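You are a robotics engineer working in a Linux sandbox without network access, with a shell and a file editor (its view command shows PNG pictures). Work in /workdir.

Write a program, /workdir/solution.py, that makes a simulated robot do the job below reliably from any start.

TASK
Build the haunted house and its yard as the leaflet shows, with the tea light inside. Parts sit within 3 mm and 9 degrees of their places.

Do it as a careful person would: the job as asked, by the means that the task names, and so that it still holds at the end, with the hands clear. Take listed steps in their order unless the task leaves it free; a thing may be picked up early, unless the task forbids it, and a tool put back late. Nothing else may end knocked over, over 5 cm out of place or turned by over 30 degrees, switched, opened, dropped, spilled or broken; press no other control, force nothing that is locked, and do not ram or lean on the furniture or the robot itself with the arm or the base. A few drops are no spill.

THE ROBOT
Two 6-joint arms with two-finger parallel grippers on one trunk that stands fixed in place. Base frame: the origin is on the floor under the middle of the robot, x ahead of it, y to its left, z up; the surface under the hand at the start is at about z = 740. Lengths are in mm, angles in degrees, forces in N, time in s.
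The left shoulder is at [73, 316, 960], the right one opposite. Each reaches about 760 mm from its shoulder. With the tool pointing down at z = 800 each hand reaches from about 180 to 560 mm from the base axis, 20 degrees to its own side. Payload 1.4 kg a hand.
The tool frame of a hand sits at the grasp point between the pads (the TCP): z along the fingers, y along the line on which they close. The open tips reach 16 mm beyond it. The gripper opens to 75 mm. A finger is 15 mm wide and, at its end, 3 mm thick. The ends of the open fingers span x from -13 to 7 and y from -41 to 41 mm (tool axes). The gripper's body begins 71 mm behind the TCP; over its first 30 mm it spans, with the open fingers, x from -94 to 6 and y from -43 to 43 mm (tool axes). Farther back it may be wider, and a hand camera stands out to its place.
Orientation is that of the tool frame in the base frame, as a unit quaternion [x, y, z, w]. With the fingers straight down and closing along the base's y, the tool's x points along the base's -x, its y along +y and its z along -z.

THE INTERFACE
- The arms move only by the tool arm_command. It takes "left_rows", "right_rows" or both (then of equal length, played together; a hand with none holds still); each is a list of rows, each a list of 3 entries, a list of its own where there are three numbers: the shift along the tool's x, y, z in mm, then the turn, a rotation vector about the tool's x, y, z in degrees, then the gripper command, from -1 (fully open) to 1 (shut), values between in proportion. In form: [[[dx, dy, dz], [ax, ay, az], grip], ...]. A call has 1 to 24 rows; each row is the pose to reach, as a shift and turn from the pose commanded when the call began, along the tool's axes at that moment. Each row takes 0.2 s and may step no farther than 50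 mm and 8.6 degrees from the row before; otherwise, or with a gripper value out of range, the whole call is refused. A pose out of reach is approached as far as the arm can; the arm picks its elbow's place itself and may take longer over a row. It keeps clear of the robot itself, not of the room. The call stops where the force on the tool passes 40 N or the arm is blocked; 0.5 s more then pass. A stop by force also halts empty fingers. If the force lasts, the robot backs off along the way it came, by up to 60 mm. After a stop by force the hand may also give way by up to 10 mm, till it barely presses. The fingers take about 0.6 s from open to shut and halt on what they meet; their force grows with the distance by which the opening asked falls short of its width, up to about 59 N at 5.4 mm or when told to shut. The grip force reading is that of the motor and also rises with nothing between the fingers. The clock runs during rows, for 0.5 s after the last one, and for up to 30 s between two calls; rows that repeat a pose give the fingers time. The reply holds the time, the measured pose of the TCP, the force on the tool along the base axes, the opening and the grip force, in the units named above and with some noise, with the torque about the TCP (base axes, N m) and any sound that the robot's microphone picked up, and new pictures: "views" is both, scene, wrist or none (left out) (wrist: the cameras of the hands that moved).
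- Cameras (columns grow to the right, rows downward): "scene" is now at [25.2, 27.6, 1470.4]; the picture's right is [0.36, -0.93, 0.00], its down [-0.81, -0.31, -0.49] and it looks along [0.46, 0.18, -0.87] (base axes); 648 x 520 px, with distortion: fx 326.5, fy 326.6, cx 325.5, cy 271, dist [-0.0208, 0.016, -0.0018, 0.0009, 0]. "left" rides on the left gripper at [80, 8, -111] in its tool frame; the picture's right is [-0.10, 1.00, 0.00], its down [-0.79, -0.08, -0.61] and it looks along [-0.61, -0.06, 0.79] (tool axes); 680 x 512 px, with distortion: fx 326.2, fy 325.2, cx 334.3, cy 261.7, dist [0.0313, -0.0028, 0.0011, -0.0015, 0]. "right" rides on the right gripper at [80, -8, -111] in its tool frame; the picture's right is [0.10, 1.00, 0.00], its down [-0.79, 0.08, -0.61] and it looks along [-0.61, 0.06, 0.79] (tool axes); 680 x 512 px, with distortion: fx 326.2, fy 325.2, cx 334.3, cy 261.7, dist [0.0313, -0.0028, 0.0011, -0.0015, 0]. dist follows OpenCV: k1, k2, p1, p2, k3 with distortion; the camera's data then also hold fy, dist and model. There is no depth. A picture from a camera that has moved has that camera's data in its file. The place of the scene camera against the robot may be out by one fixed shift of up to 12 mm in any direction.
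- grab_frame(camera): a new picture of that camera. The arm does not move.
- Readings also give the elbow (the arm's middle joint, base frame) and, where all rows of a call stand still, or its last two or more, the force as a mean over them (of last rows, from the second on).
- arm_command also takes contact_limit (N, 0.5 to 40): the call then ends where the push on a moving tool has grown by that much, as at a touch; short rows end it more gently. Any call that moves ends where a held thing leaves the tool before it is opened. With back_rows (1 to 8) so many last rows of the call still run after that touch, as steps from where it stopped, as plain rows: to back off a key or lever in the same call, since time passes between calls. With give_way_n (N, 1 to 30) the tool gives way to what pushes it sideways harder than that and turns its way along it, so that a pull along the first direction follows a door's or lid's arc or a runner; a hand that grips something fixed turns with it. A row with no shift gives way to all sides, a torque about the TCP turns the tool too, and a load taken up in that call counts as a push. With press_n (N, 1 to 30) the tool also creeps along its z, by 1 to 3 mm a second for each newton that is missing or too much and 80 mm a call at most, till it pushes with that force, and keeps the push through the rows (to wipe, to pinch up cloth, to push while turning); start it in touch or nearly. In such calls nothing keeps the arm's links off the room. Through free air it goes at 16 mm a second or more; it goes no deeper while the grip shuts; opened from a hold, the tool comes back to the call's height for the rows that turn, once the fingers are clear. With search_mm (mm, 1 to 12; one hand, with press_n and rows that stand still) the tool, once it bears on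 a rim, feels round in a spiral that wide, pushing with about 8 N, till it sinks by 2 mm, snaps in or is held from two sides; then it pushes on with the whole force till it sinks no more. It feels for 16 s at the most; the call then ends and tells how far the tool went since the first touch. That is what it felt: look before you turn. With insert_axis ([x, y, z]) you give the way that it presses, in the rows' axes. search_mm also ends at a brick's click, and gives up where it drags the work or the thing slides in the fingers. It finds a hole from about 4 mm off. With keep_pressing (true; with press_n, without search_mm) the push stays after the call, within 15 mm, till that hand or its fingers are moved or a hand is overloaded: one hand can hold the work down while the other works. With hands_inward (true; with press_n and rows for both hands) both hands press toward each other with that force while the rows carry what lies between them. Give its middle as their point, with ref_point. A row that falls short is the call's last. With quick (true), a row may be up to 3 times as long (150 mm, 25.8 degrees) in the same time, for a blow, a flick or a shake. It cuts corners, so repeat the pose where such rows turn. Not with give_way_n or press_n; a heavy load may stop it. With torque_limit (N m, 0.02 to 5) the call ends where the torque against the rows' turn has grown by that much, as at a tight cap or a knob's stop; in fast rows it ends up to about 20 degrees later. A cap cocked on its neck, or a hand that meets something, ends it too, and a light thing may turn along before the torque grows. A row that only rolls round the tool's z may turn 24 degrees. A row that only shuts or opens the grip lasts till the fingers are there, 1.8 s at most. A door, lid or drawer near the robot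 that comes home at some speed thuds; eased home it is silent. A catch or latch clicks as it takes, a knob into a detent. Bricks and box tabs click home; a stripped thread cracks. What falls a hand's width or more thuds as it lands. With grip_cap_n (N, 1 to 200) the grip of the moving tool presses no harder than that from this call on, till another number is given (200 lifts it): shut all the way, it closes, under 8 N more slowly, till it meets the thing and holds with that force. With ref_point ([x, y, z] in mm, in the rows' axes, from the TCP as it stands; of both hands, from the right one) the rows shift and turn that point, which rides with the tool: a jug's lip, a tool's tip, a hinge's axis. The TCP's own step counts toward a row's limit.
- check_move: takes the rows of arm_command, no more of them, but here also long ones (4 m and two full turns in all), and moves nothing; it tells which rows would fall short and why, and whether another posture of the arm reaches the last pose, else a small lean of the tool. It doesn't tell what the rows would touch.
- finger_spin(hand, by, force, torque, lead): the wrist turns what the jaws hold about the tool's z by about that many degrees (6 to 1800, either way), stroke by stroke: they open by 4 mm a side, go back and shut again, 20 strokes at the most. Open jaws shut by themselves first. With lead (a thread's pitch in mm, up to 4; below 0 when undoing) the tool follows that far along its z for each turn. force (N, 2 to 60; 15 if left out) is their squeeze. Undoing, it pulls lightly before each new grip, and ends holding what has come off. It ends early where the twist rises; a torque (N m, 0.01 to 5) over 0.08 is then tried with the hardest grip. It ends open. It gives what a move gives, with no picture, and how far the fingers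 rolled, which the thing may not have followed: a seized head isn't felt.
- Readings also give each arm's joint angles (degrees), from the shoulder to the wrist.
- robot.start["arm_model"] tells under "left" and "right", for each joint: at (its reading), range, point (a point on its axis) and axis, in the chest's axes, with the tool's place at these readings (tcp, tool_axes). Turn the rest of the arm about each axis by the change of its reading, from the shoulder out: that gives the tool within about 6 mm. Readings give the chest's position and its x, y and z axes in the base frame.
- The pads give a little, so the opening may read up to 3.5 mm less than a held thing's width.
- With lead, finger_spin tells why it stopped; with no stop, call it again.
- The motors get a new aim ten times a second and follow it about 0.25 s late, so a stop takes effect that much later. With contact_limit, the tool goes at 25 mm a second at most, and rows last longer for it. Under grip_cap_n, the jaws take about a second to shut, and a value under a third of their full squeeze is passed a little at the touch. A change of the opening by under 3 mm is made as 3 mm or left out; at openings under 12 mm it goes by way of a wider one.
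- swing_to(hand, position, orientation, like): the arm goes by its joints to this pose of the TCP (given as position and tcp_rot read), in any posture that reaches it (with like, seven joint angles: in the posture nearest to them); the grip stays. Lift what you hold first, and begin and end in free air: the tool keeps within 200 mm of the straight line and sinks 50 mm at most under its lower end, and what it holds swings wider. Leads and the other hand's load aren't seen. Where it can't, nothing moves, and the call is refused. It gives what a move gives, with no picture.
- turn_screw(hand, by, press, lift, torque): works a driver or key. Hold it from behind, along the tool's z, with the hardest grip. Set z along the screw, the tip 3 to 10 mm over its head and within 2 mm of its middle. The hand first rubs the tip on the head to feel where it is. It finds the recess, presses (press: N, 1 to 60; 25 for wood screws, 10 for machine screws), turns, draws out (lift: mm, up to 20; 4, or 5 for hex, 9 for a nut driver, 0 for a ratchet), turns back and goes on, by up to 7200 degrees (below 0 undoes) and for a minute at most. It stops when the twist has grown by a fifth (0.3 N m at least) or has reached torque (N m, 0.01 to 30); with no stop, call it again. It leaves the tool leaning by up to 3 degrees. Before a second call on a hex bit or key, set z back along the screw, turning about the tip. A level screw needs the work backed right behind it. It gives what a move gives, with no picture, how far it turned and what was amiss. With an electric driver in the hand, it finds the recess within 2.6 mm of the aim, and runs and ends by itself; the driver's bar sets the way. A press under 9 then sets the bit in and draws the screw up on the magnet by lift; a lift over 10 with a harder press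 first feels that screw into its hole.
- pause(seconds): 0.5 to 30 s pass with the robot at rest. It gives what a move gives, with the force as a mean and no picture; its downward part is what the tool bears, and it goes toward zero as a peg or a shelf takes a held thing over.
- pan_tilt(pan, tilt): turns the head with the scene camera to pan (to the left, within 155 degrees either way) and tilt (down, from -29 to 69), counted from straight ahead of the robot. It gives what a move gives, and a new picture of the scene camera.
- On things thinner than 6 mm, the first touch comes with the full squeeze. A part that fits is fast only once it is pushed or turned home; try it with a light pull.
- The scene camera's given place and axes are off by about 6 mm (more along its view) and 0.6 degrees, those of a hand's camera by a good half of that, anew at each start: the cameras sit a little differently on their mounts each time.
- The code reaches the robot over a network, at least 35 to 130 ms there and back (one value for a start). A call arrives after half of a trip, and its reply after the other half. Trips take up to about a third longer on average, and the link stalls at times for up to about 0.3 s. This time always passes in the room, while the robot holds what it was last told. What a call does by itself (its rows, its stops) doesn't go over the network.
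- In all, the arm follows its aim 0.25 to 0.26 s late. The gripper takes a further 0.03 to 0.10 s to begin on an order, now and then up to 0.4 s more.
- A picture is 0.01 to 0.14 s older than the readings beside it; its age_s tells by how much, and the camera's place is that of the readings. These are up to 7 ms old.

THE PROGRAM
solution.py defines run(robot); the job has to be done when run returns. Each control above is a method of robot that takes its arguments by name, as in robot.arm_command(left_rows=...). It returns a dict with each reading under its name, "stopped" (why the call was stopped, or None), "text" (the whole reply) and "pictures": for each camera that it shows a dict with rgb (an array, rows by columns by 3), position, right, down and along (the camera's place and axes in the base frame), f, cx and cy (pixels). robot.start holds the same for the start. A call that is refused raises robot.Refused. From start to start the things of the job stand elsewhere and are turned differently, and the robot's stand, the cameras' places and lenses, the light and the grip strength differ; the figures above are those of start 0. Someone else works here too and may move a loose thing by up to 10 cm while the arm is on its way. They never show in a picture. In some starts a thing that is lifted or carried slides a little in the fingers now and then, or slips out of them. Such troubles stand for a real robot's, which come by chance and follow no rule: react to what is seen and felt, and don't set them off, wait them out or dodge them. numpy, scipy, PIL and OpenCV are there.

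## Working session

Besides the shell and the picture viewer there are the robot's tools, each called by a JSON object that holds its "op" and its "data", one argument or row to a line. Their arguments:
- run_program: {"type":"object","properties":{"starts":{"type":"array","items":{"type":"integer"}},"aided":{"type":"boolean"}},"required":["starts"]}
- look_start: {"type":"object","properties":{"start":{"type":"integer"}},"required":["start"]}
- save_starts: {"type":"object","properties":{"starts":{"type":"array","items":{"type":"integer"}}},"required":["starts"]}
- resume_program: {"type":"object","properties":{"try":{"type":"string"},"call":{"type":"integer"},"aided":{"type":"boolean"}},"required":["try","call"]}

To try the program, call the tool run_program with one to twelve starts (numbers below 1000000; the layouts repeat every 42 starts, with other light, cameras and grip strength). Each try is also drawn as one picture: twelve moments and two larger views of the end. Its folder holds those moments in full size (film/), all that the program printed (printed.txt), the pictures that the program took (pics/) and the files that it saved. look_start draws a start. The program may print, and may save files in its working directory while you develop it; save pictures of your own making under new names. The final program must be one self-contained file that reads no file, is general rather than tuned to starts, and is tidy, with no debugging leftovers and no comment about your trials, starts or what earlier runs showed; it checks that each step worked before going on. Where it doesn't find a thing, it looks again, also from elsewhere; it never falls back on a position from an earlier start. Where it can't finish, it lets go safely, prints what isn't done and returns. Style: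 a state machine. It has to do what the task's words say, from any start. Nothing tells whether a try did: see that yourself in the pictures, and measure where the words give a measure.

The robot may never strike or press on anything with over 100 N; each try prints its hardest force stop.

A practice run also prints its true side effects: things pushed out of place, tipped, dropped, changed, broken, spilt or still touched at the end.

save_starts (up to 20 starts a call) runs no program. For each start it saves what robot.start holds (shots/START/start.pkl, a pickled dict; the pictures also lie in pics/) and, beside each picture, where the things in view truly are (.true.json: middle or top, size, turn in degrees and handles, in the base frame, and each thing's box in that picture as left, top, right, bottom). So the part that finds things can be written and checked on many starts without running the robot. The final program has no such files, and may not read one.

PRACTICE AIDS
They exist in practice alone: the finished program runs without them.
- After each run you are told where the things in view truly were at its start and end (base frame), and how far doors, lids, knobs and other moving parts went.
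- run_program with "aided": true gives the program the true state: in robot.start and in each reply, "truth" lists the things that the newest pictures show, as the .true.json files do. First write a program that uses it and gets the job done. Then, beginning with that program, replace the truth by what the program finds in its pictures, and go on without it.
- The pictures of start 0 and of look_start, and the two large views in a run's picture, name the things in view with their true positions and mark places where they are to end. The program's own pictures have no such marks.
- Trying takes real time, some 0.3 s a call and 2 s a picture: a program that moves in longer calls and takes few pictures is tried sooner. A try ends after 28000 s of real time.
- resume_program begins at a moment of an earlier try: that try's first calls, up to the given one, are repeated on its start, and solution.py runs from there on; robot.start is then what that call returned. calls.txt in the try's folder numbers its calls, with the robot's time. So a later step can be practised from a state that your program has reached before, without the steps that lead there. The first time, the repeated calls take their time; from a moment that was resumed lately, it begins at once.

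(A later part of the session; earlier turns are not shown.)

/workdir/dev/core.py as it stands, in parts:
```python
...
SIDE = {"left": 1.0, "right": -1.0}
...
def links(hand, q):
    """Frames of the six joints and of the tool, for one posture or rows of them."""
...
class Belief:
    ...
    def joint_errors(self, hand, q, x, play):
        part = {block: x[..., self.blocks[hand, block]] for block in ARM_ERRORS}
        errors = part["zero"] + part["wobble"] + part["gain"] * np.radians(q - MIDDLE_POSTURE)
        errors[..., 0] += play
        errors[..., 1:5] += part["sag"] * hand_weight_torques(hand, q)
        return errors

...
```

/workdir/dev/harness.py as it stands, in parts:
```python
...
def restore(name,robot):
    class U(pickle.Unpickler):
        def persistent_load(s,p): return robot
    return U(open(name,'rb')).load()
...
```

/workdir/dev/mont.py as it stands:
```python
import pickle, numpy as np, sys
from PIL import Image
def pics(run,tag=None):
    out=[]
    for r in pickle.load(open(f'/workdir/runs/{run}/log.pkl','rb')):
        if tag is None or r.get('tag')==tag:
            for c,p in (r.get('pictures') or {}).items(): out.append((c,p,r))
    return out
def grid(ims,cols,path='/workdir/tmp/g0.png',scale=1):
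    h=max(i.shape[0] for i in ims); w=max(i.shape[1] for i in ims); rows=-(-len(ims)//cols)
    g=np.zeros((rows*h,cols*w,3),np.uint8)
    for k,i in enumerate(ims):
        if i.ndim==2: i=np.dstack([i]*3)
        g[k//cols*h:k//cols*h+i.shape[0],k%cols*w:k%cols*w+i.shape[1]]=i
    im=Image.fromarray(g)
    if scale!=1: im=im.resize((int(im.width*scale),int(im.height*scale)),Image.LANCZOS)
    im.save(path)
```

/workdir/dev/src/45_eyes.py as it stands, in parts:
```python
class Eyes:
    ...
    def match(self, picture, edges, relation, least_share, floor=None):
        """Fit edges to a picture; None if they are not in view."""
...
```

```bash
cd /workdir/dev; cat > q4d.py <<'EOF'
import pickle,glob,numpy as np,collections
from harness import *
out=pickle.load(open('/workdir/tmp/q4.pkl','rb'))
by=collections.defaultdict(list)
for o in out: by[o[0]].append(o)
res=[]
for run,os_ in by.items():
    cks=sorted(glob.glob(f'/workdir/runs/{run}/ck_*.pkl'))
    if not cks: continue
    try: J,st,n=restore(cks[-1],None)
    except Exception as e: print(run,'x',e); continue
    B=J.belief
    for o in os_:
        q=np.delete(o[3],2)
        if q[3]>70:
            e=B.joint_errors(o[2],q,B.x,0.0)
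            res.append((q[3]+e[3],run,o[1],o[2],q,e,o[4]))
res.sort(key=lambda r:-r[0])
for r in res[:45]: print(f'{r[0]:.1f}',r[1],r[2],r[3],r[4].round(0),r[5].round(1),r[6])
print()
for r in res:
    if abs(r[6][1])>0.6 and r[1][-3:] in('480','438'): print(f'{r[0]:.1f}',r[1],r[2],r[3],r[4].round(0),r[5].round(1),r[6])
EOF
python3 q4d.py 2>&1 | tail -60
```

```text
88.2 030_start373 124 left [-14.  62.  30.  87.  88.  82.] [-0.5  0.5  0.6  1.   2.2 -5.6] [-0.01 -0.01 -0.04]
88.1 031_start422 214 left [ -18.   61.   30.   88.   91. -111.] [ 0.3  0.5  0.7 -0.1 -0.8  1.7] [-0.04 -0.03 -0.02]
88.1 026_start316 158 left [-17.  63.  25.  87.  90.  86.] [ 0.2  0.4  0.4  0.8 -0.2 -0.6] [ 0.1  -0.23 -0.05]
88.0 030_start373 210 left [11. 52. 40. 87. 87. 12.] [-0.6  0.5  0.6  1.   2.2 -5.6] [ 0.01 -0.05  0.02]
87.0 031_start430 339 left [ 37.  65.  27.  86.  91. -48.] [-0.4  1.3  0.   0.9 -0.8 -4.2] [-0.09 -0.15  0.07]
86.3 031_start428 156 left [ -5.  56.  38.  84.  79. -96.] [-0.1  0.8  0.   2.5  1.1  1.9] [ 0.04 -0.03  0.05]
86.2 031_start424 216 left [26. 51. 42. 86. 90. 23.] [0.6 0.8 0.3 0.1 0.1 2.5] [ 0.01 -0.05  0.04]
85.9 035_start450 138 left [-19.  58.  45.  85.  63.  68.] [-0.3 -0.1  0.5  0.5 -1.2  2.4] [ 0.1  -0.05 -0.03]
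85.9 035_start443 177 left [39. 37. 57. 82. 89. -3.] [-0.9  0.5  0.4  3.5  0.1 -0.7] [-0.04 -0.06 -0.02]
85.8 031_start426 204 left [25. 51. 43. 86. 88. 26.] [ 0.5  0.4  0.1  0.   2.2 -0.4] [ 0.04 -0.06  0.  ]
85.6 030_start377 350 left [ 35.  63.  30.  86.  87. -47.] [ 0.9  0.9  1.1 -0.4  2.1  1.9] [-0.03 -0.02  0.  ]
85.6 030_start377 130 left [  3.  62.  29.  86.  88. -89.] [ 0.9  0.9  1.1 -0.3  2.1  1.9] [ 0.01 -0.03  0.06]
85.5 035_start442 375 left [ 31.  63.  31.  85.  91. -60.] [ 0.5  0.4  0.4  0.9 -0.4 -0.5] [ 0.   -0.01 -0.01]
85.5 035_start441 342 left [ 30.  64.  29.  85.  91. -58.] [ 0.1 -0.2  1.   0.7 -0.3 -0.2] [-0.02 -0.04  0.01]
85.4 026_start316 352 left [ 31.  64.  30.  85.  91. -60.] [ 0.2  0.3  0.4  0.8 -0.2 -0.6] [-0.06 -0.05 -0.01]
85.3 036_start480 245 left [ -9.  59.  34.  83.  82. -95.] [-0.7  0.6 -0.1  2.5 -1.4 -3.9] [ 0.08 -0.13  0.04]
85.2 031_start428 155 left [ -4.  56.  39.  83.  78. -81.] [-0.1  0.8  0.   2.5  1.1  1.9] [ 0.04 -0.05  0.05]
85.0 026_start318 195 left [ 32.  49.  45.  86.  89. -50.] [-0.1  0.2  0.9 -0.6  0.3 -1.1] [-0.01 -0.05  0.03]
85.0 031_start423 237 left [-23.  57.  38.  87.  70. -96.] [ 0.7  0.7  0.2 -1.7  0.1 -2. ] [ 0.03 -0.03  0.05]
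85.0 035_start448 187 left [ 40.  51.  50.  83.  98. -53.] [-0.6  0.3  0.4  1.7 -1.  -2.7] [-0.06 -0.08  0.01]
84.8 031_start422 279 left [-0. 55. 39. 85. 63. 87.] [ 0.3  0.5  0.7 -0.1 -0.6  1.8] [ 0.   -0.02 -0.02]
84.8 026_start308 944 right [13. 64. 30. 86. 78. 94.] [ 0.4  0.5  0.8 -0.9  2.5 -1.5] [ 0.01 -0.07  0.  ]
84.7 036_start476 230 left [-11.  59.  32.  86.  69. -84.] [ 0.3  1.1  0.1 -1.   1.  -0.6] [ 0.   -0.02  0.02]
84.7 030_start367 180 left [ -1.  60.  31.  87.  80. -90.] [ 0.5  0.3  0.1 -2.4 -1.1  2. ] [ 0.04 -0.09  0.02]
84.7 031_start429 120 left [-10.  63.  42.  86.  51.  78.] [ 0.8  0.6  1.  -1.3  0.  -1.4] [-0.01  0.03  0.01]
84.6 031_start430 215 left [20. 45. 49. 84. 90. 23.] [-0.4  1.3 -0.   0.9 -0.6 -4.3] [-0.04 -0.07 -0.03]
84.6 030_start347 184 left [34. 40. 62. 84. 83. 52.] [-0.4  0.9  0.4  0.1 -1.3 -0.5] [-0.01  0.   -0.08]
84.6 026_start305 295 right [ 39.  76.  25.  86. 107. 110.] [ 0.4  0.9  0.7 -1.8  0.8 -1. ] [ 0.   -0.02  0.03]
84.5 036_start476 451 right [ 14.  63.  30.  85.  58. -84.] [ 0.4  0.9  0.4 -0.7  2.7 -1.7] [-0.01 -0.05 -0.01]
84.4 031_start422 211 left [ -2.  63.  34.  84.  41. -95.] [ 0.3  0.5  0.7 -0.1 -0.6  1.7] [ 0.02 -0.05  0.01]
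84.3 026_start296 348 left [28. 45. 43. 84. 96. 35.] [ 0.5  0.8  0.4  0.2 -0.6  1.9] [-0.05  0.03 -0.06]
84.2 030_start372 150 left [-5. 55. 41. 86. 93. 80.] [-0.8  0.8  0.6 -1.5 -3.3  1. ] [ 0.   -0.09 -0.02]
84.2 030_start352 141 left [-14.  60.  42.  85.  60.  69.] [ 0.7  0.5  0.5 -0.5  1.7  2.6] [ 0.05  0.   -0.02]
84.2 031_start430 192 left [ 38.  46.  63.  83. 106. -46.] [-0.4  1.3 -0.1  0.8 -0.9 -4.2] [-0.02 -0.08 -0.04]
84.1 026_start325 219 left [ -8.  64.  32.  86.  61. -98.] [ 0.6  0.6 -0.1 -2.4 -0.8  1.9] [-0.03  0.05 -0.01]
84.1 026_start322 222 left [28. 54. 34. 82. 94. 26.] [-0.6  0.9 -0.   1.9 -0.9 -2.7] [-0.03 -0.08  0.01]
84.0 026_start305 296 right [ 39.  75.  27.  86. 108. 111.] [ 0.4  0.9  0.6 -1.9  0.8 -1. ] [0.   0.02 0.03]
84.0 035_start444 218 left [ 32.  49.  47.  85.  90. -51.] [-0.   0.3  0.6 -0.8  0.1 -1.2] [-0.08 -0.05 -0.04]
84.0 035_start448 166 left [ 40.  49.  52.  82.  99. -53.] [-0.6  0.3  0.4  1.7 -1.  -2.7] [-0.02 -0.08 -0.01]
84.0 036_start459 336 left [ 54.  60.  35.  82.  91. -31.] [-0.4  0.9 -0.1  1.7 -2.1 -5. ] [-0.06 -0.07  0.01]
84.0 026_start312 148 left [  4.  62.  29.  81.  71. -82.] [-0.8 -0.1  0.4  2.6 -1.5 -4.1] [ 0.05 -0.03  0.03]
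83.9 030_start374 235 left [28. 44. 52. 84. 91. 52.] [-0.5  0.4  0.5 -0.5 -1.3 -3.9] [-0.04 -0.05  0.04]
83.8 030_start367 614 right [ -4.  41.  98.  81.  37. -94.] [-0.4  0.6 -0.3  3.   1.1  0.7] [-0.06  0.    0.07]
83.8 031_start429 134 left [ 10.  55.  39.  85.  80. -79.] [ 0.8  0.6  1.  -1.3  0.  -1.3] [-0.04  0.    0.01]
83.8 036_start480 233 left [ -4.  62.  28.  81.  92. -91.] [-0.7  0.6 -0.1  2.6 -1.5 -3.9] [ 0.1  -0.69  0.  ]

83.8 036_start480 233 left [ -4.  62.  28.  81.  92. -91.] [-0.7  0.6 -0.1  2.6 -1.5 -3.9] [ 0.1  -0.69  0.  ]
83.3 036_start480 225 left [ -4.  63.  28.  81.  91. -90.] [-0.7  0.6 -0.1  2.6 -1.5 -3.9] [ 0.   -0.71  0.06]
81.2 035_start438 323 left [  4.  64.  22.  78.  71. -82.] [-1.1  0.2  0.1  2.9 -1.5 -3.9] [ 0.   -1.    0.04]
81.0 036_start480 178 left [  4.  66.  19.  78.  72. -82.] [-0.8  0.6 -0.1  2.6 -1.3 -3.9] [-0.06 -1.13  0.05]
```

```bash
cd /workdir/dev; ls /workdir/runs/036_start480/pics | sed -n 60,130p | tr '\n' ' '; ls /workdir/runs/036_start480/film; python3 show.py 036_start480 177 179 224 226 plain=1
```

```text
077_right.png 084_right.json 084_right.png 085_scene.json 085_scene.png 087_right.json 087_right.png 090_right.json 090_right.png 094_left.json 094_left.png 096_left.json 096_left.png 103_left.json 103_left.png 104_scene.json 104_scene.png 107_right.json 107_right.png 109_right.json 109_right.png 112_right.json 112_right.png 114_right.json 114_right.png 123_left.json 123_left.png 124_right.json 124_right.png 128_left.json 128_left.png 129_right.json 129_right.png 131_left.json 131_left.png 132_right.json 132_right.png 136_left.json 136_left.png 137_scene.json 137_scene.png 139_left.json 139_left.png 141_left.json 141_left.png 144_left.json 144_left.png 150_right.json 150_right.png 151_left.json 151_left.png 156_right.json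 156_right.png 157_left.json 157_left.png 159_right.json 159_right.png 160_left.json 160_left.png 163_right.json 163_right.png 164_left.json 164_left.png 168_right.json 168_right.png 169_scene.json 169_scene.png 172_left.json 172_left.png 174_left.json 174_left.png 00_0s.png
01_38s.png
02_94s.png
03_156s.png
04_254s.png
05_346s.png
06_425s.png
07_544s.png
08_685s.png
09_844s.png
10_991s.png
11_1141s.pngTraceback (most recent call last):
  File "/workdir/dev/show.py", line 13, in <module>
    G=[int(c[0]) for c in calls if c[-1] in('grab_frame','pan_tilt')]; f=pics[G.index(n)-len(G)]
                                                                              ~~~~~~~^^^
ValueError: 224 is not in list
```

View /workdir/tmp/g0.png

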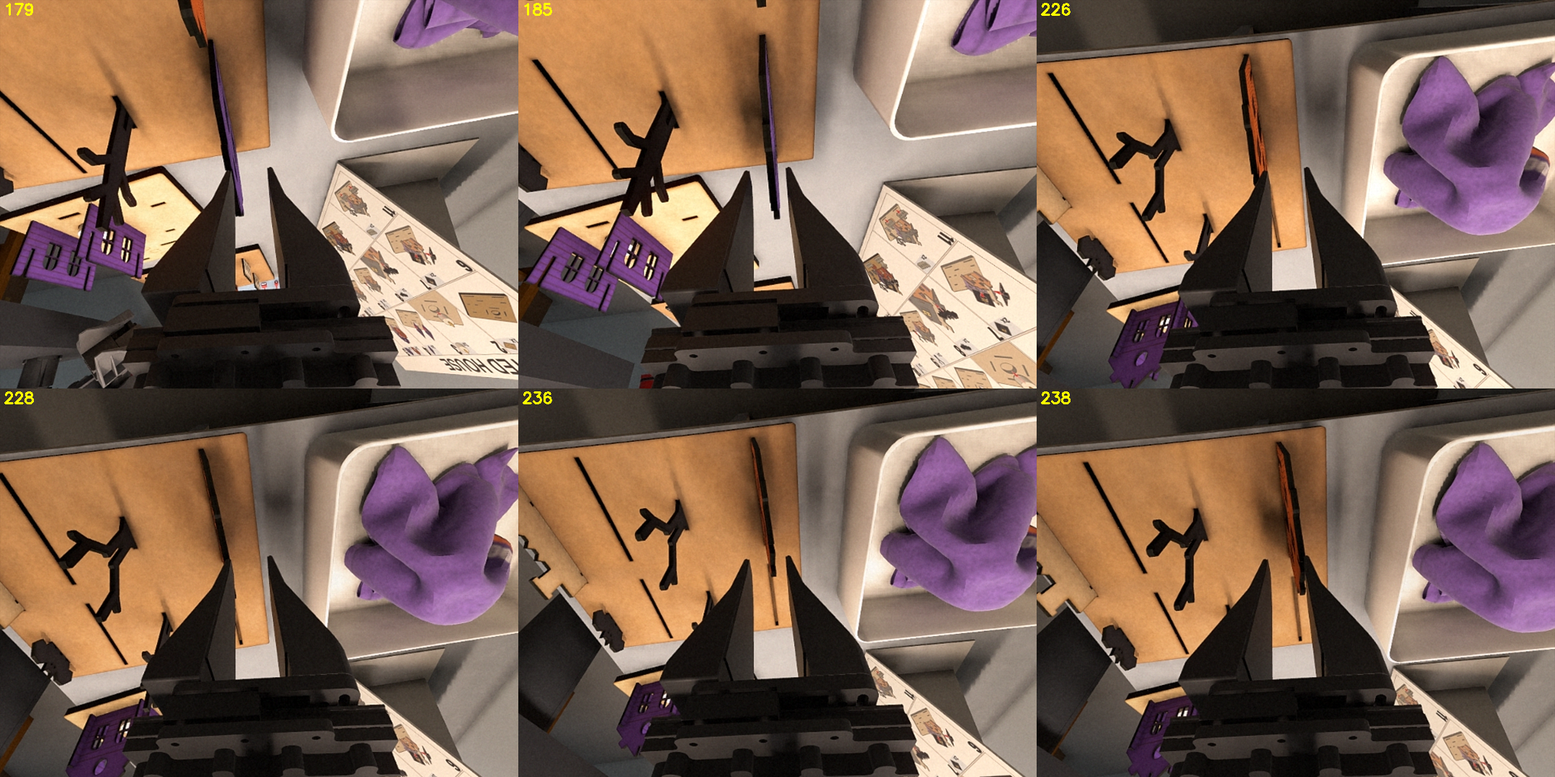

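```bash
cd /workdir/dev; cat > q4e.py <<'EOF'
import pickle,numpy as np
from load import *
from scipy.spatial.transform import Rotation
def go(run,ns,h='left'):
    L=pickle.load(open(f'/workdir/runs/{run}/calls.pkl','rb'))
    import re
    lag={}
    for l in open(f'/workdir/runs/{run}/log.txt'):
        m=re.match(r' *([\d.]+) #(\d+) +([lr]) (\S+) rows \d+ lag \[(.*?)\]',l)
        if m: lag[int(m.group(2))]=np.array(m.group(5).split(),float)
    for n,k,kw,r in L:
        if n in ns and k=='arm_command':
            q=np.delete(np.array(r[h+'_joint angles']),2); fr=links(h,q); F=np.array(r[h+'_contact_force']); M=np.array(r[h+'_moment'])
            s=SIDE[h]; ax=[-s*fr[0][:3,2],fr[1][:3,1],fr[2][:3,1],fr[3][:3,1],-s*fr[4][:3,0],-s*fr[5][:3,2]]
            tau=[a@(M+np.cross((fr[-1][:3,3]-fr[j][:3,3])/1000,F)) for j,a in enumerate(ax)]
            print(run,n,'q',q,'tau',np.round(tau,2),'lag',lag.get(n),'tcp',fr[-1][:3,3].round(0),'j4',fr[3][:3,3].round(0), {k:v for k,v in r.items() if k not in() and not k.startswith(('left','right','chest','head'))})
go('036_start480',[175,178,184,186,225,233,245]); go('035_start438',[323,329]); go('026_start312',[148,180])
EOF
python3 q4e.py
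```

```text
036_start480 175 q [ 40.2  43.6  70.3  63.4  91.9 -35.5] tau [ 0.22  0.9   0.79  0.24 -0.18  0.05] lag [ 1.6 -1.4  5.5] tcp [405.  49. 866.] j4 [ 404.    9. 1107.] {'stopped': None, 't': 348.6}
036_start480 178 q [  4.5  66.2  19.2  78.4  71.7 -81.5] tau [-0.    0.59  0.73  0.69  0.05  0.01] lag [-39.9   4.2 -10. ] tcp [621. 245. 908.] j4 [ 559.  261. 1146.] {'stopped': None, 't': 353.3}
036_start480 184 q [ 10.2  65.4  28.8  78.3  81.7 -75.9] tau [-0.14  1.78  2.43  2.39  0.04  0.39] lag [-1.1 -1.5 -5.6] tcp [585. 224. 868.] j4 [ 561.  210. 1112.] {'stopped': None, 't': 369.9}
036_start480 186 q [ 11.   62.3  44.9  63.2  81.9 -75.4] tau [ 0.29 -1.19 -0.98 -0.47  0.   -0.11] lag [-5.4 -1.1 -9.8] tcp [589. 216. 825.] j4 [ 556.  204. 1068.] {'stopped': None, 't': 372.6}
036_start480 225 q [ -4.5  62.9  28.4  80.7  91.3 -90.3] tau [-0.64  1.99  1.54  0.69 -0.13  0.34] lag [-22.8  -2.8   0.6] tcp [589. 390. 898.] j4 [ 560.  339. 1135.] {'stopped': None, 't': 443.6}
036_start480 233 q [ -4.3  62.   28.3  81.2  92.2 -90.6] tau [-0.87  2.17  2.56  2.15  0.    0.55] lag [-22.5  -5.2  -5. ] tcp [589. 390. 907.] j4 [ 557.  337. 1143.] {'stopped': None, 't': 456.5}
036_start480 245 q [ -9.1  59.   33.9  82.8  81.7 -95.1] tau [-0.38  0.75  1.14  1.08  0.13  0.24] lag [-3.3 -0.8 -3. ] tcp [567. 401. 900.] j4 [ 548.  378. 1143.] {'stopped': None, 't': 471.9}
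035_start438 323 q [  4.2  64.   22.5  78.3  71.4 -81.7] tau [ 0.74  1.06  1.75  1.94 -0.12  0.23] lag [-32.8   1.2 -14.3] tcp [614. 248. 912.] j4 [ 557.  264. 1151.] {'stopped': None, 't': 544.0}
035_start438 329 q [ 10.3  65.5  29.7  77.6  81.6 -75.7] tau [-0.34  1.9   2.64  2.6   0.01  0.46] lag [-0.  -0.6 -1.2] tcp [584. 223. 863.] j4 [ 561.  209. 1107.] {'stopped': None, 't': 560.9}
026_start312 148 q [  3.9  62.3  29.2  81.4  71.4 -81.7] tau [-0.06 -1.03 -2.37 -2.9   0.03 -0.5 ] lag [-1.9 -1.8  6.4] tcp [582. 253. 892.] j4 [ 559.  266. 1136.] {'stopped': None, 't': 326.1}
026_start312 180 q [ -0.8  62.5  33.2  78.3  91.  -87.3] tau [-0.2   1.22  2.    2.02 -0.06  0.38] lag [ 0.3 -0.6 -5.9] tcp [586. 354. 879.] j4 [ 564.  307. 1117.] {'stopped': None, 't': 377.4}
```

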